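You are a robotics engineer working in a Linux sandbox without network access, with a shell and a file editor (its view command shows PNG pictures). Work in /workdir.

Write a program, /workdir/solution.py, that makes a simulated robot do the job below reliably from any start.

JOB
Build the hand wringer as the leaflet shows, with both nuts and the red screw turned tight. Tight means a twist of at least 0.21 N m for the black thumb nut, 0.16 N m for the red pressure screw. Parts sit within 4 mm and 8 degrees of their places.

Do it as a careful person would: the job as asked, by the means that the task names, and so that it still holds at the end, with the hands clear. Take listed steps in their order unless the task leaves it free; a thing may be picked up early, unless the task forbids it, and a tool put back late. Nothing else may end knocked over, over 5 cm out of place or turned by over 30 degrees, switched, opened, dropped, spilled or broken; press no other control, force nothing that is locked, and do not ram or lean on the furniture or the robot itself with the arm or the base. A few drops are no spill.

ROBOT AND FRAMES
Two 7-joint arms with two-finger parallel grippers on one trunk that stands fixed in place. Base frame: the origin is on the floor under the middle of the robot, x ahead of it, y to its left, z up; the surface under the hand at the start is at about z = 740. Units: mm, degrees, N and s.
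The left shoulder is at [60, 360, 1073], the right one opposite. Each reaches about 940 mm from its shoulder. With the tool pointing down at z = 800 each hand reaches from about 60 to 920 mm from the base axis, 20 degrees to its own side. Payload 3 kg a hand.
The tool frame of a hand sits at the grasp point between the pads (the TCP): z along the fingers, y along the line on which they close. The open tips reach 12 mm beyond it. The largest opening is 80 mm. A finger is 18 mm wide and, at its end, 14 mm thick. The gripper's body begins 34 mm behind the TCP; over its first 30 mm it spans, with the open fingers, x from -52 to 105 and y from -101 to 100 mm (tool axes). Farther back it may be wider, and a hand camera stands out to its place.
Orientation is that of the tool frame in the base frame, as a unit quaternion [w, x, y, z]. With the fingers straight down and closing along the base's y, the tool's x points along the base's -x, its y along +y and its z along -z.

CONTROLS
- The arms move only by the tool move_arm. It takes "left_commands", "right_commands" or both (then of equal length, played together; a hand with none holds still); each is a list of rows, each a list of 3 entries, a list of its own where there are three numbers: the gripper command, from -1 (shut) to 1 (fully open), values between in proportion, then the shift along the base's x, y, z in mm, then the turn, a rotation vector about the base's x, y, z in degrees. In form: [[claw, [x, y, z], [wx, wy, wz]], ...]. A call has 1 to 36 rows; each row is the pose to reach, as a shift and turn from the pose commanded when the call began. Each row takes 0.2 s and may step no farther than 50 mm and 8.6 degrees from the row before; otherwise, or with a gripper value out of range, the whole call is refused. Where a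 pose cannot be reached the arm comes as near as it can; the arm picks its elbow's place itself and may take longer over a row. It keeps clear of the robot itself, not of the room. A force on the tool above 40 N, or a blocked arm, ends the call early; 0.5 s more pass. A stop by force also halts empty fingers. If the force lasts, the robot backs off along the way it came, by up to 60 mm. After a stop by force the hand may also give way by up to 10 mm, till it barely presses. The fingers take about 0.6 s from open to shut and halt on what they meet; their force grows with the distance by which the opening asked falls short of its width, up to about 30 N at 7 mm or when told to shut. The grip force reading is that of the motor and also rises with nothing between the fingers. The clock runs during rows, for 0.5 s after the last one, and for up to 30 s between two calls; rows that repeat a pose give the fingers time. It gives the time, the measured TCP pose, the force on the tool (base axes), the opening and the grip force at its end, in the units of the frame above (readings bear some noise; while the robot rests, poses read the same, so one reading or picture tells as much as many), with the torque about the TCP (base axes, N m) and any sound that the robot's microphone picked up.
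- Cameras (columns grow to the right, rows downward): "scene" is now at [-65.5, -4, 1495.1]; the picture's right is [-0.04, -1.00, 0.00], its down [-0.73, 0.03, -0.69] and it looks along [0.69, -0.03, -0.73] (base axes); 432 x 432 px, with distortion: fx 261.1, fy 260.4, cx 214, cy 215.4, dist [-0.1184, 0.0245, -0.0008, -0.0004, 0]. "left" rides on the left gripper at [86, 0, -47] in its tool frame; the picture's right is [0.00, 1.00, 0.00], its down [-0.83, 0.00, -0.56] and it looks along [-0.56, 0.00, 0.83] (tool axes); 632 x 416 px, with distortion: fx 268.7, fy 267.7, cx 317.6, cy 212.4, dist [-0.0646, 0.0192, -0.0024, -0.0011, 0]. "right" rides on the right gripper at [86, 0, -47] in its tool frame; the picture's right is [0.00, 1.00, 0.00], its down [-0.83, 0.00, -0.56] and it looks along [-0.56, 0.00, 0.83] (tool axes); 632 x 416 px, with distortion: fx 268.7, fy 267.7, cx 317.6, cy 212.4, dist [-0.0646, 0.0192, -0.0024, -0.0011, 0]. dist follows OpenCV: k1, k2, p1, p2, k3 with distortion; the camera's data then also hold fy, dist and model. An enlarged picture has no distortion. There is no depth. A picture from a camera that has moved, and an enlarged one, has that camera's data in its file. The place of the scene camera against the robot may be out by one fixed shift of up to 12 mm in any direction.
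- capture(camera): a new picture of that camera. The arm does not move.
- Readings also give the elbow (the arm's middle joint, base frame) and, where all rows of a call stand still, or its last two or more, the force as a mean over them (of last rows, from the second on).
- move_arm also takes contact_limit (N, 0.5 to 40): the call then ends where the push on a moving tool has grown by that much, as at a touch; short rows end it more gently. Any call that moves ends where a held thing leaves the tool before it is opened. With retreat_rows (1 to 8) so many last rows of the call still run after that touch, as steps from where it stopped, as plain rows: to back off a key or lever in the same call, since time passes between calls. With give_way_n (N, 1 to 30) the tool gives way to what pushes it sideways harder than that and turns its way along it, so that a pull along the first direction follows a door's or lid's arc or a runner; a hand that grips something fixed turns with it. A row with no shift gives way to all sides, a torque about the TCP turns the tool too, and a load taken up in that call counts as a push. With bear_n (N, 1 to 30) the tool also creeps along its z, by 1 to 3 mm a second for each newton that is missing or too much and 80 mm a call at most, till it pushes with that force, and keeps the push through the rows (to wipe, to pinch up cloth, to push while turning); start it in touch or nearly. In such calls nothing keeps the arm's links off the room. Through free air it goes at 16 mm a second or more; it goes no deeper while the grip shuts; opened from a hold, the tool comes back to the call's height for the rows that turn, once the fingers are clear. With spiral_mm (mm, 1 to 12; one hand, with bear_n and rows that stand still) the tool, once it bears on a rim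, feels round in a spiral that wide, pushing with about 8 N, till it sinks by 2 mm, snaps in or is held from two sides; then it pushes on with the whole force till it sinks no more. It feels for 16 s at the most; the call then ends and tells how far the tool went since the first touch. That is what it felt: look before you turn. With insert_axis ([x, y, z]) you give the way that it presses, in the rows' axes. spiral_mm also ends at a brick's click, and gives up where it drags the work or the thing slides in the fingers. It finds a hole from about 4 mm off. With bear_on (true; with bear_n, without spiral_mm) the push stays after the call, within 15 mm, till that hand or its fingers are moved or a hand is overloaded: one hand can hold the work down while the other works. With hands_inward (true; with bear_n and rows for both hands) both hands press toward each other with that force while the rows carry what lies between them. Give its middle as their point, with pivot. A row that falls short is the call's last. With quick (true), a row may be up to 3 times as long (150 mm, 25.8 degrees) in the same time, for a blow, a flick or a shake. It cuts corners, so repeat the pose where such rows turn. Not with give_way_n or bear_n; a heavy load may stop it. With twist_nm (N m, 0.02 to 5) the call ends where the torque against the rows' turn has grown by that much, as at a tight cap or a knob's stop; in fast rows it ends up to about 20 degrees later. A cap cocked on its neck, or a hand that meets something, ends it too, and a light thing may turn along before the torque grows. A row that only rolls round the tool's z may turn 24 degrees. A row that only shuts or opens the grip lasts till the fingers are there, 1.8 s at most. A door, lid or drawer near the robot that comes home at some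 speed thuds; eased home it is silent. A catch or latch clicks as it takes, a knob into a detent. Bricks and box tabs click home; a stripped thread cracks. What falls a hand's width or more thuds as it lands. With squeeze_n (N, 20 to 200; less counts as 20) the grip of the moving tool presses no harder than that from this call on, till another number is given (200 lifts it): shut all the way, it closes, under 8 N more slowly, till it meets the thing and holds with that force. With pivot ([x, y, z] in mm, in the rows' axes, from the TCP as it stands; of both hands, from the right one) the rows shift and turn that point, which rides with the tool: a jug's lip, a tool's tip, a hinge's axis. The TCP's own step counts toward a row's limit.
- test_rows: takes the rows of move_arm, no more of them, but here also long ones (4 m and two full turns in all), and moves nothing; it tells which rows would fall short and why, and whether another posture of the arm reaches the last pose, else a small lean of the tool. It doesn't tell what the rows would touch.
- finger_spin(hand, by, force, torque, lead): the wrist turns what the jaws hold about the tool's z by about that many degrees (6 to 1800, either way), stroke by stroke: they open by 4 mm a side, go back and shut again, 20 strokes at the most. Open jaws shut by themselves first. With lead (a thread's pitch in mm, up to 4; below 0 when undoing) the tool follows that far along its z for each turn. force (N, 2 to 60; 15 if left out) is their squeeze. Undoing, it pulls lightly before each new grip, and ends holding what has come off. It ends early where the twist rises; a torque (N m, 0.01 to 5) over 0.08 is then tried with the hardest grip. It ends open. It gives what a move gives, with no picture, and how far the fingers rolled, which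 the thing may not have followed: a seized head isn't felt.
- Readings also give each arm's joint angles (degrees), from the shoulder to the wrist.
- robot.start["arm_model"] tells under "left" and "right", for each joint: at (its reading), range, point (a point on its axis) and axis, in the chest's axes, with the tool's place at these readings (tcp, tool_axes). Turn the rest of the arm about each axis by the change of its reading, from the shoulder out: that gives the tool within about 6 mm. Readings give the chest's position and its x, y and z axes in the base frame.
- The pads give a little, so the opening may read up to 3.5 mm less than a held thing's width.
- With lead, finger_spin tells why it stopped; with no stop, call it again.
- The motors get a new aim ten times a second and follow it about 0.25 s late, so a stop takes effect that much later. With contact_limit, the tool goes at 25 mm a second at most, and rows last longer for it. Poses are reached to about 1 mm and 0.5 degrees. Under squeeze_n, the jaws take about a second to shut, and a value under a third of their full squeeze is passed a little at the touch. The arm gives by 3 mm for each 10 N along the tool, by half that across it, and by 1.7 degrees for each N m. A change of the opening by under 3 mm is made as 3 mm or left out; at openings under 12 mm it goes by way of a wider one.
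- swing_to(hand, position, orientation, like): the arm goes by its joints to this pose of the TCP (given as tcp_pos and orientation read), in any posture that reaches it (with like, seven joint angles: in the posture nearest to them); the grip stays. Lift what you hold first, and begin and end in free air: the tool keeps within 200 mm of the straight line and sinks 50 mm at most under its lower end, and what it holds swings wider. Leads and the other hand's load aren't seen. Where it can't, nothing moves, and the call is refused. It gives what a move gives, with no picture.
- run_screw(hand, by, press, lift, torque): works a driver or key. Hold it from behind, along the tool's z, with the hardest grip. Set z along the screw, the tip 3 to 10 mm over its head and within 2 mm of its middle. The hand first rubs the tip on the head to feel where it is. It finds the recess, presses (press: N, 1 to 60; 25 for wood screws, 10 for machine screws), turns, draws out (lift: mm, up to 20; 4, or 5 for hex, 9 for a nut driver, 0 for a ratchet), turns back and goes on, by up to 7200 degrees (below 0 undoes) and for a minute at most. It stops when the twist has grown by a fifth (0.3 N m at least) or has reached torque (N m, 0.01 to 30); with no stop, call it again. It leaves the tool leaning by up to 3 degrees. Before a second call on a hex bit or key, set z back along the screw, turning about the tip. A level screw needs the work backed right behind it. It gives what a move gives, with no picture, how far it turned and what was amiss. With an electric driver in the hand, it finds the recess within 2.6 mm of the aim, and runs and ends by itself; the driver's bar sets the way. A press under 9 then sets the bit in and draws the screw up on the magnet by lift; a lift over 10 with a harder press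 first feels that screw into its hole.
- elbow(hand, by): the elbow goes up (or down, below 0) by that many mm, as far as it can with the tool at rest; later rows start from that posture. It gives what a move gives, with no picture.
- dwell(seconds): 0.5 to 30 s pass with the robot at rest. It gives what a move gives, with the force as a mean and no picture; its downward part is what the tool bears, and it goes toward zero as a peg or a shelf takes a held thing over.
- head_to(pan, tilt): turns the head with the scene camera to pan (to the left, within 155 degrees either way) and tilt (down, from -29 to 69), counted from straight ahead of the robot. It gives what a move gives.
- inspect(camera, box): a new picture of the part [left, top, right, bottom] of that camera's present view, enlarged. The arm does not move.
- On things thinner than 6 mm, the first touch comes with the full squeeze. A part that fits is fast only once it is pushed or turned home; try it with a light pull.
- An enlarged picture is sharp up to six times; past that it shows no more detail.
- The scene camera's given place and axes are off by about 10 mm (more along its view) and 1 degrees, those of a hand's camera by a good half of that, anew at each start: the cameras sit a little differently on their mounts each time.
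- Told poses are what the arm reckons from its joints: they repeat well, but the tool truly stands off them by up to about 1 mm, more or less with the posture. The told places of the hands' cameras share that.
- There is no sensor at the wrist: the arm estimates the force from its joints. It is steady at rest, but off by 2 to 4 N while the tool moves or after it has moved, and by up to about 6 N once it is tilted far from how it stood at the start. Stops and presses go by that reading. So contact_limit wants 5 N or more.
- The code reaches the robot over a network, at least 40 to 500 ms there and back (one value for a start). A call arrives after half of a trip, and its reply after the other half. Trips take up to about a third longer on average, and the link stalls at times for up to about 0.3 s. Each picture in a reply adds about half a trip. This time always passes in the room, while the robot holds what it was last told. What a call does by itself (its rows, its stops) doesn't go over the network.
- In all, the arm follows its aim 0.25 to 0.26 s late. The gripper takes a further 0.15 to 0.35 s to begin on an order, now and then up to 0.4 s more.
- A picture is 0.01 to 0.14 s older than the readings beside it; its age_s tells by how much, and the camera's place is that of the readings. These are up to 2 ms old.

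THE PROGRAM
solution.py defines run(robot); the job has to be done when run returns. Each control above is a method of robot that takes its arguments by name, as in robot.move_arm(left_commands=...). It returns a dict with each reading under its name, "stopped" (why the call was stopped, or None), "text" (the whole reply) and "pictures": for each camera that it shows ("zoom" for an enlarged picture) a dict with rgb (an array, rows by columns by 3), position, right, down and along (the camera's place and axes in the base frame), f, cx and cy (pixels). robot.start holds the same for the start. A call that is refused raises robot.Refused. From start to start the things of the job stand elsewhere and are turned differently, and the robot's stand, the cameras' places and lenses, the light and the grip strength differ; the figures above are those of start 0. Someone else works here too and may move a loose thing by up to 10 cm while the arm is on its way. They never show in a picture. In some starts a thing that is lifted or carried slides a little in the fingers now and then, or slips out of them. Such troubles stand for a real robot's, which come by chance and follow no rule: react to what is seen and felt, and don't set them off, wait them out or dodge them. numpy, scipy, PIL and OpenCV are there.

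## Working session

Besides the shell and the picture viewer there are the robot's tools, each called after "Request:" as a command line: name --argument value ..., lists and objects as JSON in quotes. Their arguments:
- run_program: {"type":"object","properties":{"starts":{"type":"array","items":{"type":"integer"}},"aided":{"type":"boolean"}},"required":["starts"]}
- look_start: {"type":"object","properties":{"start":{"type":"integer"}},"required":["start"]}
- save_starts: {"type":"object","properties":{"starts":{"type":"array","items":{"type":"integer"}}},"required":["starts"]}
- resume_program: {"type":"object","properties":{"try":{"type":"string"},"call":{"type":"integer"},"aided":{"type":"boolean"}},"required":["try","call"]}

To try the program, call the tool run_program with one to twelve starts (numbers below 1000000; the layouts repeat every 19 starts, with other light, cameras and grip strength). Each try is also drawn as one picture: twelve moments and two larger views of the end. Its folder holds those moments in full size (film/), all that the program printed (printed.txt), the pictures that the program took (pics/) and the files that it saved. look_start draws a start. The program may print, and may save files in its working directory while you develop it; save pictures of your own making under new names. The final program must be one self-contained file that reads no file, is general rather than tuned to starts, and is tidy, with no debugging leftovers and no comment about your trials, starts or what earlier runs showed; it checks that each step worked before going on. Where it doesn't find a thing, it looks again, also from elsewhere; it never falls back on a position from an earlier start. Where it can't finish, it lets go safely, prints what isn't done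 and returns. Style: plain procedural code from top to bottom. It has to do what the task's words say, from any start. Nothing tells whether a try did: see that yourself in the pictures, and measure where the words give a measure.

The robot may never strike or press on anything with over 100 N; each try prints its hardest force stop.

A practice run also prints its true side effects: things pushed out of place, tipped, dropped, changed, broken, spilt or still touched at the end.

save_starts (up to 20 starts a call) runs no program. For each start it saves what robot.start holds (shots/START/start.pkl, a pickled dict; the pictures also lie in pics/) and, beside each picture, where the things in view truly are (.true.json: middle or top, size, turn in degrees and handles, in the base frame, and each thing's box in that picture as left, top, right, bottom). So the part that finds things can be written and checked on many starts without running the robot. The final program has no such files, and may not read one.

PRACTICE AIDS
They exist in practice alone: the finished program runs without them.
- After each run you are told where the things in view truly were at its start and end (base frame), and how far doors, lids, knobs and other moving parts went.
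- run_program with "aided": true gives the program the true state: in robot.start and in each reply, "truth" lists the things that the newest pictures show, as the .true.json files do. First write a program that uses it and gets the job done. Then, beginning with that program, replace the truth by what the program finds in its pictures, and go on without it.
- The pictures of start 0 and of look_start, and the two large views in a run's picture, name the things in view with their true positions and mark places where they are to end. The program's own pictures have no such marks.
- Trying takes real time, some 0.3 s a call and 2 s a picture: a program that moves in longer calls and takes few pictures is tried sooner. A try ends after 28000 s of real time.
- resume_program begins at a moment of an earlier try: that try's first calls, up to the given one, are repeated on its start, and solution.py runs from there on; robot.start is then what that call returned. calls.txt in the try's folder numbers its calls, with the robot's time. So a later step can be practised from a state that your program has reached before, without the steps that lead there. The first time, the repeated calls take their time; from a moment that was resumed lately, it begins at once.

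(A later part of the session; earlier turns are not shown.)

Request:
run_program --starts '[460,461,462,463,464,465,466,467,468,469,473,492]'

```text
start 460: the program ran to its end; ended at 1923 s after 794 calls; force stops 0; side effects: none; picture: runs/046_start460/film.png
truly, at the start (base frame, mm): drip gutter middle [380.0, -481.0, 761.0], turned 177.0 degrees; crank roller middle [394.0, -72.0, 765.0], turned -90.0 degrees; plain roller middle [475.0, 176.0, 770.0], turned 0.0 degrees; bearing block middle [650.0, 350.0, 764.0], turned -90.0 degrees; red spring middle [650.0, 230.0, 761.0], turned -90.0 degrees; apron board middle [470.0, 265.0, 759.0], turned 0.0 degrees; bearing block middle [650.0, 290.0, 764.0], turned -90.0 degrees; red spring middle [650.0, 175.0, 761.0], turned -90.0 degrees; apron board middle [470.0, 347.0, 759.0], turned 0.0 degrees; black pressure beam middle [475.0, -310.0, 761.0], turned 0.0 degrees; green top bar middle [475.0, -392.0, 766.0], turned 0.0 degrees; black thumb nut middle [651.0, -285.0, 756.0], turned -55.0 degrees; black thumb nut middle [650.0, -390.0, 756.0], turned -90.0 degrees; red pressure screw middle [658.0, -512.0, 780.0], turned -146.0 degrees; screw holder middle [645.0, -480.0, 769.0], turned -90.0 degrees; wringer frame middle [565.0, -50.0, 860.0], turned -90.0 degrees
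truly, at the end (base frame, mm): drip gutter middle [565.0, -50.0, 772.0], turned -90.0 degrees; crank roller middle [564.0, -88.0, 805.0], turned -90.0 degrees; plain roller middle [564.0, -49.0, 869.0], turned 90.0 degrees; bearing block middle [566.0, 78.0, 890.0], turned 90.0 degrees; red spring middle [565.0, -177.0, 907.0], turned -71.0 degrees; apron board middle [503.0, -49.0, 838.0], turned -90.0 degrees; bearing block middle [566.0, -178.0, 890.0], turned -90.0 degrees; red spring middle [567.0, 78.0, 907.0], turned -143.0 degrees; apron board middle [627.0, -49.0, 838.0], turned -90.0 degrees; black pressure beam middle [565.0, -50.0, 925.0], turned 90.0 degrees; green top bar middle [565.0, -51.0, 956.0], turned 90.0 degrees; black thumb nut middle [588.0, 78.0, 968.0], turned 60.0 degrees; black thumb nut middle [542.0, -178.0, 968.0], turned -64.0 degrees; red pressure screw middle [565.0, -51.0, 964.0], turned -74.0 degrees; screw holder middle [645.0, -480.0, 769.0], turned -90.0 degrees
The wringer is built.

start 461: the program ran to its end; ended at 1884 s after 793 calls; force stops 0; side effects: none; picture: runs/046_start461/film.png
truly, at the start (base frame, mm): drip gutter middle [425.0, -435.0, 761.0], turned 0.0 degrees; crank roller middle [344.0, -22.0, 765.0], turned -90.0 degrees; plain roller middle [425.0, 226.0, 770.0], turned 0.0 degrees; bearing block middle [600.0, 400.0, 764.0], turned -90.0 degrees; red spring middle [600.0, 280.0, 761.0], turned -90.0 degrees; apron board middle [420.0, 315.0, 759.0], turned 0.0 degrees; bearing block middle [600.0, 340.0, 764.0], turned -90.0 degrees; red spring middle [600.0, 225.0, 761.0], turned -90.0 degrees; apron board middle [420.0, 397.0, 759.0], turned 0.0 degrees; black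 pressure beam middle [425.0, -260.0, 761.0], turned 0.0 degrees; green top bar middle [425.0, -342.0, 766.0], turned 0.0 degrees; black thumb nut middle [598.0, -246.0, 756.0], turned 92.0 degrees; black thumb nut middle [600.0, -340.0, 756.0], turned -90.0 degrees; red pressure screw middle [582.0, -486.0, 775.0], turned -175.0 degrees; screw holder middle [595.0, -430.0, 769.0], turned -90.0 degrees; wringer leaflet middle [808.0, -367.0, 873.0], turned -94.0 degrees
truly, at the end (base frame, mm): drip gutter middle [515.0, 1.0, 772.0], turned 90.0 degrees; crank roller middle [515.0, -38.0, 805.0], turned -90.0 degrees; plain roller middle [515.0, 1.0, 869.0], turned 90.0 degrees; bearing block middle [515.0, 128.0, 889.0], turned 90.0 degrees; red spring middle [514.0, -128.0, 906.0], turned -73.0 degrees; apron board middle [453.0, 0.0, 838.0], turned -90.0 degrees; bearing block middle [515.0, -128.0, 889.0], turned -90.0 degrees; red spring middle [515.0, 128.0, 906.0], turned -146.0 degrees; apron board middle [577.0, 1.0, 838.0], turned -90.0 degrees; black pressure beam middle [515.0, 0.0, 925.0], turned 90.0 degrees; green top bar middle [514.0, 0.0, 956.0], turned 90.0 degrees; black thumb nut middle [537.0, 128.0, 968.0], turned -14.0 degrees; black thumb nut middle [492.0, -128.0, 968.0], turned -62.0 degrees; red pressure screw middle [514.0, 0.0, 964.0], turned -32.0 degrees; screw holder middle [595.0, -429.0, 769.0], turned -89.0 degrees
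The wringer is built.

start 462: the program ran to its end; ended at 1856 s after 835 calls; force stops 0; side effects: none; picture: runs/046_start462/film.png
truly, at the start (base frame, mm): drip gutter middle [525.0, -435.0, 761.0], turned 0.0 degrees; crank roller middle [444.0, -22.0, 765.0], turned -90.0 degrees; plain roller middle [525.0, 226.0, 770.0], turned 0.0 degrees; bearing block middle [727.0, 428.0, 764.0], turned 92.0 degrees; red spring middle [700.0, 280.0, 761.0], turned -90.0 degrees; apron board middle [520.0, 315.0, 759.0], turned 0.0 degrees; bearing block middle [700.0, 340.0, 764.0], turned -90.0 degrees; red spring middle [700.0, 225.0, 761.0], turned -90.0 degrees; apron board middle [520.0, 397.0, 759.0], turned 0.0 degrees; black pressure beam middle [525.0, -260.0, 761.0], turned 0.0 degrees; green top bar middle [525.0, -342.0, 766.0], turned 0.0 degrees; black thumb nut middle [695.0, -259.0, 756.0], turned 88.0 degrees; black thumb nut middle [705.0, -370.0, 756.0], turned -14.0 degrees; red pressure screw middle [674.0, -492.0, 769.0], turned -106.0 degrees; wringer frame middle [615.0, 0.0, 860.0], turned -90.0 degrees; blue work board middle [550.0, -20.0, 747.0], turned -90.0 degrees
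truly, at the end (base frame, mm): drip gutter middle [614.0, 0.0, 772.0], turned 90.0 degrees; crank roller middle [614.0, -37.0, 805.0], turned -90.0 degrees; plain roller middle [614.0, 0.0, 869.0], turned 90.0 degrees; bearing block middle [615.0, 128.0, 889.0], turned -90.0 degrees; red spring middle [616.0, -127.0, 906.0], turned -70.0 degrees; apron board middle [676.0, 0.0, 838.0], turned -90.0 degrees; bearing block middle [615.0, -127.0, 889.0], turned -90.0 degrees; red spring middle [616.0, 129.0, 906.0], turned 68.0 degrees; apron board middle [552.0, 1.0, 838.0], turned -90.0 degrees; black pressure beam middle [615.0, 0.0, 925.0], turned 90.0 degrees; green top bar middle [615.0, 0.0, 956.0], turned 90.0 degrees; black thumb nut middle [637.0, 128.0, 968.0], turned -48.0 degrees; black thumb nut middle [592.0, -128.0, 968.0], turned 23.0 degrees; red pressure screw middle [615.0, 0.0, 964.0], turned -26.0 degrees; screw holder middle [695.0, -430.0, 769.0], turned -90.0 degrees
The wringer is built.

start 463: the program ran to its end; ended at 2191 s after 945 calls; force stops 0; side effects: none; picture: runs/046_start463/film.png
truly, at the start (base frame, mm): drip gutter middle [475.0, -385.0, 761.0], turned 0.0 degrees; crank roller middle [394.0, 28.0, 765.0], turned -90.0 degrees; plain roller middle [475.0, 276.0, 770.0], turned 0.0 degrees; bearing block middle [650.0, 450.0, 764.0], turned -90.0 degrees; red spring middle [650.0, 330.0, 761.0], turned -90.0 degrees; apron board middle [470.0, 365.0, 759.0], turned 0.0 degrees; bearing block middle [650.0, 390.0, 764.0], turned -90.0 degrees; red spring middle [650.0, 275.0, 761.0], turned -90.0 degrees; apron board middle [470.0, 447.0, 759.0], turned 0.0 degrees; black pressure beam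 middle [475.0, -210.0, 761.0], turned 0.0 degrees; green top bar middle [475.0, -292.0, 766.0], turned 0.0 degrees; black thumb nut middle [667.0, -216.0, 756.0], turned 8.0 degrees; black thumb nut middle [660.0, -162.0, 756.0], turned 169.0 degrees; red pressure screw middle [628.0, -409.0, 769.0], turned 87.0 degrees; wringer frame middle [565.0, 50.0, 860.0], turned -90.0 degrees; wringer leaflet middle [802.0, -298.0, 873.0], turned -89.0 degrees
truly, at the end (base frame, mm): drip gutter middle [564.0, 50.0, 772.0], turned 90.0 degrees; crank roller middle [565.0, 12.0, 805.0], turned -90.0 degrees; plain roller middle [566.0, 49.0, 869.0], turned 90.0 degrees; bearing block middle [565.0, -78.0, 889.0], turned -90.0 degrees; red spring middle [565.0, -79.0, 906.0], turned -87.0 degrees; apron board middle [626.0, 49.0, 838.0], turned -90.0 degrees; bearing block middle [566.0, 178.0, 890.0], turned 90.0 degrees; red spring middle [566.0, 178.0, 907.0], turned 73.0 degrees; apron board middle [502.0, 49.0, 838.0], turned -90.0 degrees; black pressure beam middle [564.0, 49.0, 925.0], turned 90.0 degrees; green top bar middle [564.0, 50.0, 956.0], turned 90.0 degrees; black thumb nut middle [542.0, -78.0, 968.0], turned 176.0 degrees; black thumb nut middle [587.0, 178.0, 968.0], turned 84.0 degrees; red pressure screw middle [564.0, 50.0, 964.0], turned 35.0 degrees; screw holder middle [645.0, -380.0, 769.0], turned -90.0 degrees
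The wringer is built.

start 464: the program ran to its end; ended at 1872 s after 862 calls; force stops 0; side effects: none; picture: runs/046_start464/film.png
truly, at the start (base frame, mm): drip gutter middle [425.0, -335.0, 761.0], turned 0.0 degrees; crank roller middle [344.0, 78.0, 765.0], turned -90.0 degrees; plain roller middle [425.0, 326.0, 770.0], turned 0.0 degrees; bearing block middle [614.0, 530.0, 764.0], turned 88.0 degrees; red spring middle [600.0, 380.0, 761.0], turned -90.0 degrees; apron board middle [420.0, 415.0, 759.0], turned 0.0 degrees; bearing block middle [600.0, 440.0, 764.0], turned -90.0 degrees; red spring middle [600.0, 325.0, 761.0], turned -90.0 degrees; apron board middle [420.0, 497.0, 759.0], turned 0.0 degrees; black pressure beam middle [425.0, -160.0, 761.0], turned 0.0 degrees; green top bar middle [425.0, -242.0, 766.0], turned 0.0 degrees; black thumb nut middle [600.0, -180.0, 756.0], turned -90.0 degrees; black thumb nut middle [600.0, -240.0, 756.0], turned -90.0 degrees; red pressure screw middle [586.0, -388.0, 769.0], turned -65.0 degrees; wringer frame middle [515.0, 100.0, 860.0], turned -90.0 degrees; screw holder middle [595.0, -330.0, 769.0], turned -90.0 degrees
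truly, at the end (base frame, mm): drip gutter middle [514.0, 100.0, 772.0], turned 90.0 degrees; crank roller middle [515.0, 62.0, 805.0], turned -90.0 degrees; plain roller middle [516.0, 99.0, 869.0], turned 90.0 degrees; bearing block middle [515.0, 228.0, 890.0], turned -90.0 degrees; red spring middle [515.0, 228.0, 907.0], turned 56.0 degrees; apron board middle [578.0, 100.0, 838.0], turned -90.0 degrees; bearing block middle [515.0, -28.0, 890.0], turned -90.0 degrees; red spring middle [515.0, -28.0, 907.0], turned -152.0 degrees; apron board middle [453.0, 100.0, 838.0], turned -90.0 degrees; black pressure beam middle [514.0, 100.0, 925.0], turned 90.0 degrees; green top bar middle [515.0, 101.0, 956.0], turned 90.0 degrees; black thumb nut middle [537.0, 228.0, 968.0], turned -31.0 degrees; black thumb nut middle [492.0, -28.0, 968.0], turned -47.0 degrees; red pressure screw middle [515.0, 101.0, 964.0], turned 13.0 degrees; screw holder middle [595.0, -330.0, 769.0], turned -90.0 degrees
The wringer is built.

start 465: the program ran to its end; ended at 1928 s after 894 calls; force stops 0; side effects: none; picture: runs/046_start465/film.png
truly, at the start (base frame, mm): drip gutter middle [475.0, -385.0, 761.0], turned 0.0 degrees; crank roller middle [394.0, 28.0, 765.0], turned -90.0 degrees; plain roller middle [475.0, 276.0, 770.0], turned 0.0 degrees; bearing block middle [650.0, 450.0, 764.0], turned -90.0 degrees; red spring middle [623.0, 536.0, 750.0], turned -4.0 degrees; apron board middle [470.0, 365.0, 759.0], turned 0.0 degrees; bearing block middle [650.0, 390.0, 764.0], turned -90.0 degrees; red spring middle [650.0, 275.0, 761.0], turned -90.0 degrees; apron board middle [470.0, 447.0, 759.0], turned 0.0 degrees; black pressure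 beam middle [475.0, -210.0, 761.0], turned 0.0 degrees; green top bar middle [475.0, -292.0, 766.0], turned 0.0 degrees; black thumb nut middle [659.0, -156.0, 756.0], turned 89.0 degrees; black thumb nut middle [650.0, -290.0, 756.0], turned -90.0 degrees; red pressure screw middle [645.0, -380.0, 784.0], turned -90.0 degrees; wringer frame middle [565.0, 50.0, 860.0], turned -90.0 degrees; blue work board middle [500.0, 30.0, 747.0], turned -90.0 degrees
truly, at the end (base frame, mm): drip gutter middle [566.0, 49.0, 772.0], turned 90.0 degrees; crank roller middle [564.0, 12.0, 805.0], turned -90.0 degrees; plain roller middle [565.0, 50.0, 869.0], turned 90.0 degrees; bearing block middle [565.0, 178.0, 890.0], turned 90.0 degrees; red spring middle [567.0, 178.0, 906.0], turned -91.0 degrees; apron board middle [502.0, 50.0, 838.0], turned -90.0 degrees; bearing block middle [565.0, -78.0, 890.0], turned -90.0 degrees; red spring middle [566.0, -79.0, 906.0], turned -122.0 degrees; apron board middle [627.0, 48.0, 838.0], turned -90.0 degrees; black pressure beam middle [566.0, 50.0, 925.0], turned 90.0 degrees; green top bar middle [565.0, 49.0, 956.0], turned 90.0 degrees; black thumb nut middle [542.0, -78.0, 968.0], turned -71.0 degrees; black thumb nut middle [588.0, 178.0, 968.0], turned 133.0 degrees; red pressure screw middle [565.0, 49.0, 964.0], turned 45.0 degrees; screw holder middle [645.0, -380.0, 769.0], turned -90.0 degrees
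The wringer is built.

start 466: the program ran to its end; ended at 1773 s after 782 calls; force stops 0; side effects: none; picture: runs/046_start466/film.png
truly, at the start (base frame, mm): drip gutter middle [475.0, -485.0, 761.0], turned 0.0 degrees; crank roller middle [394.0, -72.0, 765.0], turned -90.0 degrees; plain roller middle [475.0, 176.0, 770.0], turned 0.0 degrees; bearing block middle [653.0, 375.0, 764.0], turned -77.0 degrees; red spring middle [650.0, 230.0, 761.0], turned -90.0 degrees; apron board middle [470.0, 265.0, 759.0], turned 0.0 degrees; bearing block middle [650.0, 290.0, 764.0], turned -90.0 degrees; red spring middle [650.0, 175.0, 761.0], turned -90.0 degrees; apron board middle [470.0, 347.0, 759.0], turned 0.0 degrees; black pressure beam middle [422.0, -307.0, 761.0], turned 174.0 degrees; green top bar middle [475.0, -392.0, 766.0], turned 0.0 degrees; black thumb nut middle [657.0, -392.0, 756.0], turned -34.0 degrees; black thumb nut middle [655.0, -283.0, 756.0], turned 93.0 degrees; red pressure screw middle [645.0, -480.0, 784.0], turned -90.0 degrees; wringer leaflet middle [843.0, -355.0, 873.0], turned -94.0 degrees; screw holder middle [645.0, -480.0, 769.0], turned -90.0 degrees
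truly, at the end (base frame, mm): drip gutter middle [564.0, -51.0, 772.0], turned 90.0 degrees; crank roller middle [565.0, -88.0, 805.0], turned -90.0 degrees; plain roller middle [564.0, -50.0, 869.0], turned 90.0 degrees; bearing block middle [564.0, -178.0, 890.0], turned -90.0 degrees; red spring middle [565.0, -177.0, 907.0], turned -72.0 degrees; apron board middle [626.0, -51.0, 838.0], turned -90.0 degrees; bearing block middle [564.0, 77.0, 890.0], turned 90.0 degrees; red spring middle [564.0, 77.0, 907.0], turned -144.0 degrees; apron board middle [502.0, -49.0, 838.0], turned -90.0 degrees; black pressure beam middle [564.0, -51.0, 925.0], turned -90.0 degrees; green top bar middle [565.0, -50.0, 956.0], turned 90.0 degrees; black thumb nut middle [542.0, -178.0, 968.0], turned 8.0 degrees; black thumb nut middle [587.0, 78.0, 968.0], turned 110.0 degrees; red pressure screw middle [565.0, -50.0, 964.0], turned -16.0 degrees; screw holder middle [645.0, -480.0, 769.0], turned -90.0 degrees
The wringer is built.

start 467: the program ran to its end; ended at 2061 s after 928 calls; force stops 0; side effects: none; picture: runs/046_start467/film.png
truly, at the start (base frame, mm): drip gutter middle [475.0, -385.0, 761.0], turned 0.0 degrees; crank roller middle [394.0, 28.0, 765.0], turned -90.0 degrees; plain roller middle [475.0, 276.0, 770.0], turned 0.0 degrees; bearing block middle [679.0, 467.0, 764.0], turned -113.0 degrees; red spring middle [650.0, 330.0, 761.0], turned -90.0 degrees; apron board middle [470.0, 365.0, 759.0], turned 0.0 degrees; bearing block middle [650.0, 390.0, 764.0], turned -90.0 degrees; red spring middle [650.0, 275.0, 761.0], turned -90.0 degrees; apron board middle [470.0, 447.0, 759.0], turned 0.0 degrees; black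 pressure beam middle [475.0, -210.0, 761.0], turned 0.0 degrees; green top bar middle [475.0, -292.0, 766.0], turned 0.0 degrees; black thumb nut middle [653.0, -269.0, 756.0], turned -91.0 degrees; black thumb nut middle [649.0, -315.0, 756.0], turned 174.0 degrees; red pressure screw middle [621.0, -351.0, 769.0], turned 22.0 degrees; wringer frame middle [565.0, 50.0, 860.0], turned -90.0 degrees; screw holder middle [645.0, -380.0, 769.0], turned -90.0 degrees
truly, at the end (base frame, mm): drip gutter middle [565.0, 49.0, 772.0], turned 90.0 degrees; crank roller middle [566.0, 13.0, 805.0], turned -90.0 degrees; plain roller middle [566.0, 50.0, 869.0], turned 90.0 degrees; bearing block middle [565.0, 178.0, 889.0], turned 90.0 degrees; red spring middle [565.0, 178.0, 906.0], turned 73.0 degrees; apron board middle [626.0, 50.0, 838.0], turned -90.0 degrees; bearing block middle [564.0, -78.0, 889.0], turned -90.0 degrees; red spring middle [563.0, -78.0, 906.0], turned -142.0 degrees; apron board middle [503.0, 51.0, 838.0], turned -90.0 degrees; black pressure beam middle [565.0, 50.0, 925.0], turned 90.0 degrees; green top bar middle [564.0, 49.0, 956.0], turned 90.0 degrees; black thumb nut middle [542.0, -78.0, 968.0], turned -48.0 degrees; black thumb nut middle [588.0, 178.0, 968.0], turned -136.0 degrees; red pressure screw middle [564.0, 49.0, 964.0], turned -43.0 degrees; screw holder middle [645.0, -380.0, 769.0], turned -90.0 degrees
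The wringer is built.

start 468: the program ran to its end; ended at 2008 s after 960 calls; force stops 2, the hardest at 49 N; side effects: none; picture: runs/046_start468/film.png
truly, at the start (base frame, mm): drip gutter middle [425.0, -485.0, 761.0], turned 0.0 degrees; crank roller middle [344.0, -72.0, 765.0], turned -90.0 degrees; plain roller middle [425.0, 176.0, 770.0], turned 0.0 degrees; bearing block middle [600.0, 350.0, 764.0], turned -90.0 degrees; red spring middle [600.0, 230.0, 761.0], turned -90.0 degrees; apron board middle [420.0, 265.0, 759.0], turned 0.0 degrees; bearing block middle [600.0, 290.0, 764.0], turned -90.0 degrees; red spring middle [600.0, 175.0, 761.0], turned -90.0 degrees; apron board middle [420.0, 347.0, 759.0], turned 0.0 degrees; black pressure beam middle [425.0, -310.0, 761.0], turned 0.0 degrees; green top bar middle [425.0, -392.0, 766.0], turned 0.0 degrees; black thumb nut middle [603.0, -275.0, 756.0], turned -9.0 degrees; black thumb nut middle [607.0, -418.0, 756.0], turned 175.0 degrees; red pressure screw middle [595.0, -480.0, 784.0], turned -90.0 degrees; wringer frame middle [515.0, -50.0, 860.0], turned -90.0 degrees; blue work board middle [450.0, -70.0, 747.0], turned -90.0 degrees
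truly, at the end (base frame, mm): drip gutter middle [516.0, -50.0, 772.0], turned 91.0 degrees; crank roller middle [517.0, -86.0, 805.0], turned -90.0 degrees; plain roller middle [515.0, -49.0, 869.0], turned 90.0 degrees; bearing block middle [517.0, -178.0, 890.0], turned -89.0 degrees; red spring middle [516.0, -178.0, 907.0], turned -71.0 degrees; apron board middle [577.0, -49.0, 838.0], turned -89.0 degrees; bearing block middle [514.0, 79.0, 889.0], turned 90.0 degrees; red spring middle [516.0, 79.0, 906.0], turned -68.0 degrees; apron board middle [453.0, -51.0, 838.0], turned -90.0 degrees; black pressure beam middle [515.0, -50.0, 925.0], turned 90.0 degrees; green top bar middle [516.0, -49.0, 956.0], turned 90.0 degrees; black thumb nut middle [538.0, 79.0, 968.0], turned -131.0 degrees; black thumb nut middle [495.0, -178.0, 968.0], turned -137.0 degrees; red pressure screw middle [516.0, -49.0, 964.0], turned -3.0 degrees; screw holder middle [595.0, -480.0, 769.0], turned -90.0 degrees
The wringer is built.

start 469: the program ran to its end; ended at 1934 s after 825 calls; force stops 0; side effects: none; picture: runs/046_start469/film.png
truly, at the start (base frame, mm): drip gutter middle [425.0, -485.0, 761.0], turned 0.0 degrees; crank roller middle [344.0, -72.0, 765.0], turned -90.0 degrees; plain roller middle [425.0, 176.0, 770.0], turned 0.0 degrees; bearing block middle [600.0, 350.0, 764.0], turned -90.0 degrees; red spring middle [600.0, 230.0, 761.0], turned -90.0 degrees; apron board middle [420.0, 265.0, 759.0], turned 0.0 degrees; bearing block middle [600.0, 290.0, 764.0], turned -90.0 degrees; red spring middle [600.0, 175.0, 761.0], turned -90.0 degrees; apron board middle [420.0, 347.0, 759.0], turned 0.0 degrees; black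 pressure beam middle [425.0, -310.0, 761.0], turned 0.0 degrees; green top bar middle [425.0, -392.0, 766.0], turned 0.0 degrees; black thumb nut middle [607.0, -261.0, 756.0], turned -63.0 degrees; black thumb nut middle [600.0, -390.0, 756.0], turned -90.0 degrees; red pressure screw middle [595.0, -480.0, 784.0], turned -90.0 degrees; wringer frame middle [515.0, -50.0, 860.0], turned -90.0 degrees; blue work board middle [450.0, -70.0, 747.0], turned -90.0 degrees
truly, at the end (base frame, mm): drip gutter middle [515.0, -50.0, 772.0], turned 90.0 degrees; crank roller middle [515.0, -88.0, 805.0], turned -90.0 degrees; plain roller middle [514.0, -49.0, 869.0], turned 90.0 degrees; bearing block middle [516.0, -178.0, 889.0], turned -90.0 degrees; red spring middle [515.0, -178.0, 906.0], turned -72.0 degrees; apron board middle [576.0, -50.0, 838.0], turned -90.0 degrees; bearing block middle [515.0, 78.0, 889.0], turned 90.0 degrees; red spring middle [516.0, 78.0, 906.0], turned -123.0 degrees; apron board middle [452.0, -49.0, 838.0], turned -90.0 degrees; black pressure beam middle [516.0, -51.0, 925.0], turned 90.0 degrees; green top bar middle [515.0, -50.0, 956.0], turned 90.0 degrees; black thumb nut middle [537.0, 78.0, 968.0], turned 174.0 degrees; black thumb nut middle [493.0, -178.0, 968.0], turned -31.0 degrees; red pressure screw middle [515.0, -50.0, 964.0], turned 0.0 degrees; screw holder middle [595.0, -480.0, 769.0], turned -90.0 degrees
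The wringer is built.

start 473: the program ran to its end; ended at 1943 s after 914 calls; force stops 0; side effects: none; picture: runs/046_start473/film.png
truly, at the start (base frame, mm): drip gutter middle [575.0, -385.0, 761.0], turned 0.0 degrees; crank roller middle [494.0, 28.0, 765.0], turned -90.0 degrees; plain roller middle [575.0, 276.0, 770.0], turned 0.0 degrees; bearing block middle [750.0, 450.0, 764.0], turned -90.0 degrees; red spring middle [750.0, 330.0, 761.0], turned -90.0 degrees; apron board middle [570.0, 365.0, 759.0], turned 0.0 degrees; bearing block middle [750.0, 390.0, 764.0], turned -90.0 degrees; red spring middle [750.0, 275.0, 761.0], turned -90.0 degrees; apron board middle [570.0, 447.0, 759.0], turned 0.0 degrees; black pressure beam middle [575.0, -210.0, 761.0], turned 0.0 degrees; green top bar middle [575.0, -292.0, 766.0], turned 0.0 degrees; black thumb nut middle [764.0, -187.0, 756.0], turned -96.0 degrees; black thumb nut middle [751.0, -242.0, 756.0], turned -55.0 degrees; red pressure screw middle [745.0, -380.0, 784.0], turned -90.0 degrees; wringer frame middle [665.0, 50.0, 860.0], turned -90.0 degrees; blue work board middle [600.0, 30.0, 747.0], turned -90.0 degrees
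truly, at the end (base frame, mm): drip gutter middle [665.0, 50.0, 772.0], turned 90.0 degrees; crank roller middle [665.0, 12.0, 805.0], turned -90.0 degrees; plain roller middle [666.0, 50.0, 869.0], turned 90.0 degrees; bearing block middle [665.0, -78.0, 889.0], turned -90.0 degrees; red spring middle [666.0, 178.0, 907.0], turned 89.0 degrees; apron board middle [603.0, 49.0, 838.0], turned -90.0 degrees; bearing block middle [665.0, 178.0, 890.0], turned 90.0 degrees; red spring middle [664.0, -78.0, 906.0], turned -139.0 degrees; apron board middle [726.0, 49.0, 838.0], turned -90.0 degrees; black pressure beam middle [664.0, 50.0, 925.0], turned 90.0 degrees; green top bar middle [665.0, 50.0, 956.0], turned 90.0 degrees; black thumb nut middle [687.0, 178.0, 968.0], turned 151.0 degrees; black thumb nut middle [642.0, -78.0, 968.0], turned 75.0 degrees; red pressure screw middle [665.0, 50.0, 964.0], turned -16.0 degrees
The wringer is built.

start 492: the program ran to its end; ended at 1731 s after 828 calls; force stops 0; side effects: none; picture: runs/046_start492/film.png
truly, at the start (base frame, mm): drip gutter middle [575.0, -385.0, 761.0], turned 0.0 degrees; crank roller middle [494.0, 28.0, 765.0], turned -90.0 degrees; plain roller middle [575.0, 276.0, 770.0], turned 0.0 degrees; bearing block middle [750.0, 450.0, 764.0], turned -90.0 degrees; red spring middle [750.0, 330.0, 761.0], turned -90.0 degrees; apron board middle [570.0, 365.0, 759.0], turned 0.0 degrees; bearing block middle [750.0, 390.0, 764.0], turned -90.0 degrees; red spring middle [750.0, 275.0, 761.0], turned -90.0 degrees; apron board middle [570.0, 447.0, 759.0], turned 0.0 degrees; black pressure beam middle [575.0, -210.0, 761.0], turned 0.0 degrees; green top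 bar middle [575.0, -292.0, 766.0], turned 0.0 degrees; black thumb nut middle [764.0, -187.0, 756.0], turned -96.0 degrees; black thumb nut middle [751.0, -242.0, 756.0], turned -55.0 degrees; red pressure screw middle [745.0, -380.0, 784.0], turned -90.0 degrees; wringer frame middle [665.0, 50.0, 860.0], turned -90.0 degrees; screw holder middle [745.0, -380.0, 769.0], turned -90.0 degrees
truly, at the end (base frame, mm): drip gutter middle [664.0, 50.0, 772.0], turned -90.0 degrees; crank roller middle [665.0, 12.0, 805.0], turned -90.0 degrees; plain roller middle [666.0, 50.0, 869.0], turned 90.0 degrees; bearing block middle [664.0, -78.0, 889.0], turned -90.0 degrees; red spring middle [663.0, -78.0, 906.0], turned -95.0 degrees; apron board middle [602.0, 50.0, 838.0], turned -90.0 degrees; bearing block middle [664.0, 178.0, 889.0], turned 90.0 degrees; red spring middle [664.0, 178.0, 906.0], turned 90.0 degrees; apron board middle [727.0, 50.0, 838.0], turned -90.0 degrees; black pressure beam middle [664.0, 50.0, 925.0], turned -90.0 degrees; green top bar middle [664.0, 50.0, 956.0], turned -90.0 degrees; black thumb nut middle [687.0, 178.0, 968.0], turned 144.0 degrees; black thumb nut middle [642.0, -78.0, 968.0], turned 76.0 degrees; red pressure screw middle [664.0, 50.0, 964.0], turned -30.0 degrees
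The wringer is built.
```

```bash
cd /workdir; dev/S 046; grep -c LEANT runs/046_*/log.txt | tr '\n' ' '; echo; grep -n -B14 -A12 -E "force|blocked" runs/046_start468/log.txt | cut -c1-230 | head -90
```

```text
460: gu|ro|c10.6 bo|bo|ro|bl|bl|sp|sp|be|ba|T4:0.71 nu|T4:0.42 nu|g g c3.4 T2:0.94 sc|c2.8  t1922
461: gu|ro|c11.8 bo|bo|ro|bl|bl|sp|sp|be|ba|T3:0.54 nu|T4:0.47 nu|g c-1.4 N PD T3:0.29 sc|c-1.9  t1883
462: gu|ro|c-0.8 bo|bo|ro|bl|bl|sp|N PD sp|be|ba|T3:0.54 nu|T4:0.4 nu|g g c2.0 N PD T3:0.39 sc|c2.2  t1856
463: gu|ro|c-11.2 bo|bo|ro|GF LF bl|bl|sp|N PD sp|be|ba|N N PD T8:0.25 nu|T4:0.38 nu|g g c-1.2 N PD T3:0.42 sc|c-1.0  t2191
464: gu|ro|c-12.2 bo|bo|ro|bl|bl|N PD sp|sp|be|ba|T4:0.37 nu|T4:0.48 nu|g g c0.4 N PD T3:0.31 sc|g c0.9  t1871
465: SLIP TF IF gu|ro|c-1.0 bo|SLIP TF bo|ro|bl|bl|N PD sp|N PD sp|be|ba|T4:0.31 nu|T4:0.34 nu|g c1.8 T4:0.9 sc|c3.5  t1928
466: gu|ro|c12.0 bo|bo|ro|bl|bl|sp|sp|be|ba|T3:0.55 nu|T3:0.67 nu|g c-0.5 T3:0.63 sc|c0.6  t1773
467: SLIP TF IF gu|ro|c1.7 bo|bo|ro|bl|bl|N PD sp|SLIP TF sp|be|ba|T4:0.34 nu|T4:0.36 nu|g c-1.4 N PD T3:0.4 sc|c-1.0  t2061
468: gu|ro|c-1.2 bo|bo|ro|bl|bl|sp|SLIP TF IF SLIP TF IF sp|be|ba|T4:0.31 nu|T7:0.36 nu|g g g g c-0.3 T3:0.58 sc|c0.1  t2007
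469: gu|ro|c11.8 bo|bo|ro|bl|bl|sp|sp|be|ba|T4:0.4 nu|T3:0.52 nu|g c1.2 T3:0.36 sc|c1.8  t1933
473: gu|ro|c-12.7 GF bo|bo|ro|bl|bl|N PD sp|sp|be|ba|T5:0.5 nu|T7:0.44 nu|g g g c-1.7 T3:0.64 sc|c-1.4  t1942
492: GF LF GF gu|ro|c-0.4 bo|bo|ro|bl|bl|sp|N PD sp|be|ba|T4:0.52 nu|T4:0.42 nu|g c-1.7 T3:0.96 sc|c-1.9  t1731
runs/046_start460/log.txt:0 runs/046_start461/log.txt:0 runs/046_start462/log.txt:0 runs/046_start463/log.txt:0 runs/046_start464/log.txt:0 runs/046_start465/log.txt:0 runs/046_start466/log.txt:0 runs/046_start467/log.txt:0 runs/046_start468/log.txt:0 runs/046_start469/log.txt:0 runs/046_start473/log.txt:0 runs/046_start492/log.txt:0 
172- 863.1 #481 plan red spring left 7.5 w 21.5 35.5 pick [  83.6  220.2   23.8   15.7    3.9 -150.9] put [ -1.7 127.  173.6 -18.8   0.  179. ] 3.6
173- 878.9 #486 grasp True 20.7 [ 85.7 220.6   1.   -0.1   0.1  -1.8] 0.96
174- 886.0 #490   measure True [   0.9  127.3  236.5   -8.5    0.9 -179.3] tool in part [ 4.  -0.8 21.8  0.9 17.4 -0.1] 0.88 0.3
175- 888.9 #493   measure True [  -2.   126.5  198.8    1.1    0.3 -179.5] tool in part [ 1.7 -0.4 26.5  1.2 16.7 -0.2] 0.79 0.4
176- 890.7 #496   measure True [   1.   127.4  207.1    0.3    0.2 -179.5] tool in part [ 2.8 -0.7 23.4  1.  16.7 -0.2] 0.84 0.3
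177- 892.3 #499   measure True [  -0.2  127.2  203.4    0.3   -0.5 -179.6] tool in part [ 2.5 -0.4 24.1  1.  16.8 -0.2] 0.84 0.2
178- 897.2 #502   measure True [  -0.2  127.   148.7   -0.4   -0.1 -179.5] tool in part [ 2.4 -0.5 24.7  0.9 16.8 -0.2] 0.71 0.3
179- 897.2 #502 insert True 20.7
180- 913.0 #510 look red spring True [  2.2 128.2 145.1  -0.1   0.1   2. ] 0.75 2.5
181- 913.0 #510 DONE red spring [2.5 0.1]
182- 921.2 #513     elbow left [-9.6, -35.2, -8.8, 147.5, -5.2, 67.7, -74.8] 
183- 924.3 #515     elbow right [-8.1, -21.2, 13.2, 162.4, -0.5, 41.8, -55.4] 
184- 929.5 #518 look pressure beam True [ -89.8 -260.1    4.9   -0.3    0.7   90.1] 0.6 2.5
185- 929.5 #518 plan pressure beam right 1.7 w 42 56 pick [ -90.1 -260.    15.9   -0.6   12.2    0. ] put [  0.   -0.4 179.3  -9.4   9.4  89.6] 0.3
186: 944.9 #523     move_arm right [426.6, -309.3, 763.1] F [-0.3, 0.0, 1.1] o 55.8  stopped in row 20 (right hand): the force on the tool changed by as much as was asked; the commanded pose now lies on the row's line, as far alon
187- 946.6 #524 grasp True 42.1 [ -89.2 -260.9    4.9   -0.3    0.7   89.9] 0.95
188- 956.1 #529   measure True [  0.3  -1.9 257.2   0.4   1.    0.2] tool in part [ -0.2   1.4  11.8 -10.5   9.1  89.5] 0.96 0.4
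189- 958.9 #532   measure True [ -0.2   0.7 229.    0.3   0.1  -0.3] tool in part [ -0.3   1.1  10.7 -10.5   9.1  89.5] 0.95 0.3
190- 960.4 #535   measure True [ -0.2   0.5 228.8  -0.1   0.1   0.2] tool in part [  0.2   1.4  11.  -10.5   9.1  89.5] 0.95 0.3
191- 961.9 #538   measure True [ -0.   -0.7 228.   -0.2   0.1   0.2] tool in part [ -0.2   1.4  11.2 -10.5   9.1  89.5] 0.96 0.3
192- 966.1 #542   measure True [ -0.4   0.3 197.7   0.1  -0.    0.1] tool in part [ -0.2   0.9  12.3 -10.4   9.   89.5] 0.98 0.3
193- 967.6 #545   measure True [ -0.3   0.2 199.1   0.1  -0.1   0.1] tool in part [  0.2   1.   12.6 -10.4   9.   89.5] 0.98 0.3
194- 969.1 #548   measure True [  1.   -0.  199.2   0.1  -0.    0.1] tool in part [ -0.3   1.   12.  -10.4   9.   89.5] 0.99 0.3
195- 973.5 #552   measure True [ -0.4  -0.8 168.4   0.   -0.1   0.1] tool in part [ -0.    2.   11.5 -10.3   9.   89.5] 0.99 0.3
196- 973.5 #552 insert True 42.1
197- 985.3 #559 look pressure beam True [  0.6  -0.2 167.4  -0.1   0.7  -0.2] 0.74 2.9
198- 985.3 #559 DONE pressure beam [0.7 0.8]
--
205-1023.4 #579   measure True [ -0.1   0.4 227.7   0.    0.    0.1] tool in part [-0.  -2.4 13.7 -9.6  9.  89.4] 0.63 0.3
206-1027.1 #582   measure True [  0.3   0.  194.1  -0.    0.1   0.2] tool in part [ 0.2 -2.5 14.1 -9.5  9.2 89.3] 0.68 0.4
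207-1027.1 #582 insert True 58.9
208-1038.9 #589 look top bar True [  1.   -0.4 195.   -0.   -0.2  -0.2] 0.83 2.1
209-1038.9 #589 DONE top bar [1.1 0.3]
210-1053.5 #596     elbow right [-19.0, 17.6, 22.1, 126.0, 6.3, 39.2, -102.4] 
211-1055.5 #598 look thumb nut True [  87.4 -225.4    0.8   -0.1    0.1   -1.5] 0.75 2.0
212-1055.5 #598 plan thumb nut right 5.8 w 27.5 41.5 pick [  89.7 -226.8   17.8    5.4   19.5  -31.2] put [  20.6  125.6  234.5   23.5    9.7 -133.3] 4.4
213-1080.3 #604 grasp True 26.9 [  87.  -225.2    0.8   -0.1    0.1   -1.2] 0.61
214-1095.6 #609     elbow right [2.5, 15.0, 41.0, 117.7, -15.1, 31.7, -172.4] 
215-1095.6 #611   measure True [  22.2  126.9  256.    -0.     0.5 -135.1] tool in part [ 1.7 -0.5 18.2 -0.1 19.8 -0. ] 0.84 0.3
216-1098.3 #614   measure True [  23.1  127.9  227.     0.    -0.2 -135. ] tool in part [ 2.9 -0.4 18.8 -0.1 20.  -0.2] 0.86 0.3
217-1099.7 #617   measure True [  23.   127.9  227.2    0.    -0.1 -135. ] tool in part [ 2.8 -0.4 18.6  0.  19.9 -0.1] 0.86 0.3
218-1101.2 #620   measure True [  21.8  127.8  227.3    0.    -0.3 -134.9] tool in part [ 2.7 -0.3 18.3 -0.1 20.  -0.2] 0.9 0.3
219:1104.4 #622     move_arm right [535.8, 76.6, 983.3] F [-1.0, 0.2, 1.3] o 26.9  stopped in row 4 (right hand): the force on the tool changed by as much as was asked; the commanded pose now lies on the row's line, as far along a
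220-1104.4 #624   measure True [  22.8  128.   217.     0.3    0.5 -135.1] tool in part [ 3.  -0.4 18.3  0.  19.9 -0.1] 0.91 0.3
221-1104.4 #624 insert True 26.9
222-1112.8 #629     elbow right [12.6, 18.6, 34.8, 97.3, -16.7, 63.9, -127.4] 
223-1118.2 #632 look thumb nut True [  22.5  127.3  217.2   -0.1   -0.1 -133.2] 0.74 2.7
224-1125.8 #634     elbow right [25.9, 20.0, 18.9, 97.8, -7.2, 63.5, -134.8] 
225-1132.4 #637 grasp True 26.9 [  21.7  127.7  217.2   -0.1   -0.1 -133. ] 0.81
226-1175.1 #638     finger_spin right [537.5, 78.3, 980.7] F [-0.4, -0.1, -0.7] o 42.1 720.0 
227-1194.3 #652   borne 0.01 -0.04 -134.3 979.7
228-1237.6 #653     finger_spin right [537.2, 78.1, 978.1] F [1.6, 1.0, -1.3] o 42.1 720.0 
229-1258.8 #667   borne -0.02 -0.19 -133.9 978.2
230-1308.5 #668     finger_spin right [537.8, 78.2, 976.8] F [-0.3, -0.1, 0.1] o 42.5 655.0 the twist at the wrist rose to the torque asked for
231-1325.1 #680   borne 0.37 -0.11 -136.3 977.0
232-1339.7 #692   borne 0.31 -0.14 -135.8 976.7
233-1343.1 #694 tighten True
234-1350.8 #699 look thumb nut True [  22.5  127.3  211.2   -0.1   -0.1 -131.6] 0.67 2.7
235-1350.8 #699 DONE thumb nut [0.2 0.1]
236-1357.8 #702     elbow right [14.5, 17.6, -19.9, 126.3, -0.2, 39.5, -64.7] 
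237-1367.3 #707     elbow right [21.9, 15.2, -23.0, 135.5, -8.2, 25.2, 67.3] 
238-1368.9 #709 look thumb nut True [  91.5 -368.3    0.6   -0.1    0.1   -1.7] 0.75 2.0
239-1368.9 #709 plan thumb nut right 4.5 w 27.5 59.5 pick [  91.5 -368.3   15.1   -0.1    0.1   43.3] put [ -22.5 -127.5  232.     0.    -0.   105. ] 3.4
240-1388.4 #715 grasp True 26.9 [  91.2 -368.5    0.6   -0.1    0.1   -1.3] 0.62
241-1395.5 #719   measure True [ -21.3 -126.8  256.4   -0.1   -1.   105.2] tool in part [-0.2  0.8 15.4  0.4  0.4 -0. ] 1.0 0.4
242-1398.3 #722   measure True [ -23.4 -128.1  226.8    0.5   -0.1  105.3] tool in part [-0.  -0.4 15.3  0.6  0.5 -0.2] 0.96 0.2
243-1399.8 #725   measure True [ -21.8 -127.2  227.1   -0.4   -0.   105.3] tool in part [-0.   0.4 15.5  0.5  0.6 -0.2] 0.97 0.2
244-1401.2 #728   measure True [ -22.8 -127.2  227.2    0.1    0.3  105.3] tool in part [ 0.   0.2 15.3  0.6  0.5 -0.1] 0.96 0.3
245:1403.5 #729     move_arm right [492.6, -177.2, 980.2] F [0.4, 2.2, -0.3] o 26.9  stopped in row 4 (right hand): the force on the tool changed by as much as was asked; the commanded pose now lies on the row's line, as far along
246-1403.5 #731   measure True [ -22.5 -127.8  217.3    0.2    0.1  105.4] tool in part [ 0.2  0.3 15.4  0.4  0.6 -0.1] 0.9 0.3
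247-1403.5 #731 insert True 26.9
248-1445.5 #732     finger_spin right [492.8, -178.0, 977.4] F [1.2, 0.3, 0.3] o 41.7 720.0 
249-1464.7 #746   borne 0.04 -0.03 -82.5 978.8
250-1506.2 #747     finger_spin right [492.9, -178.4, 976.8] F [-1.5, 0.7, -1.3] o 41.7 720.0 
251-1525.7 #761   borne 0.04 -0.12 -82.8 975.8
252-1569.9 #762     finger_spin right [471.8, -187.1, 970.0] F [-0.2, 0.4, -1.1] o 0.0 540.0 the grip shut on nothing
253:1573.4 #764     move_arm right [483.2, -195.4, 970.9] F [-1.2, -4.9, -0.6] o 40.6  stopped in row 9 (right hand): the force on the tool passed its limit at 45 N (the readings are from after the stop); the commanded pose is now
254-1574.8 #765     move_arm right [485.1, -199.2, 971.4] F [5.2, -16.6, -1.1] o 0.0  
255-1575.8 #766     move_arm right [484.4, -198.6, 971.5] F [0.4, -15.5, -0.6] o 0.0  
256-1576.9 #767     move_arm right [483.6, -197.8, 971.6] F [0.2, -11.9, -2.1] o 0.0  
257-1577.9 #768     move_arm right [482.9, -197.3, 971.7] F [-0.2, -10.4, 0.0] o 0.0  
258-1579.9 #770     move_arm right [481.9, -196.2, 971.4] F [-4.0, -8.7, 0.7] o 0.0  
259-1581.0 #771     move_arm right [481.5, -195.9, 971.4] F [-9.0, -6.8, 0.1] o 0.0  
260-1582.0 #772     move_arm right [481.2, -195.7, 971.6] F [-8.4, -8.8, 0.0] o 0.0  
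261-1583.0 #773     move_arm right [481.1, -195.6, 971.6] F [-10.0, -7.6, -0.6] o 0.0  
262-1587.1 #775   borne 0.03 -0.29 -52.3 971.7
263-1589.8 #776     finger_spin right [486.5, -199.4, 971.7] F [-0.1, -0.7, -2.9] o 0.0 0.0 the jaws are shut, and hold nothing
264:1593.0 #778     move_arm right [491.6, -201.7, 975.0] F [-0.4, -1.2, -1.1] o 41.0  stopped in row 7 (right hand): the force on the tool passed its limit at 49 N (the readings are from after the stop); the commanded pose is now
265-1605.7 #789   borne 0.03 -0.1 -71.6 975.0
266-1608.1 #790     finger_spin right [493.7, -200.6, 975.0] F [0.0, 0.6, -1.4] o 0.0 0.0 the jaws are shut, and hold nothing
```

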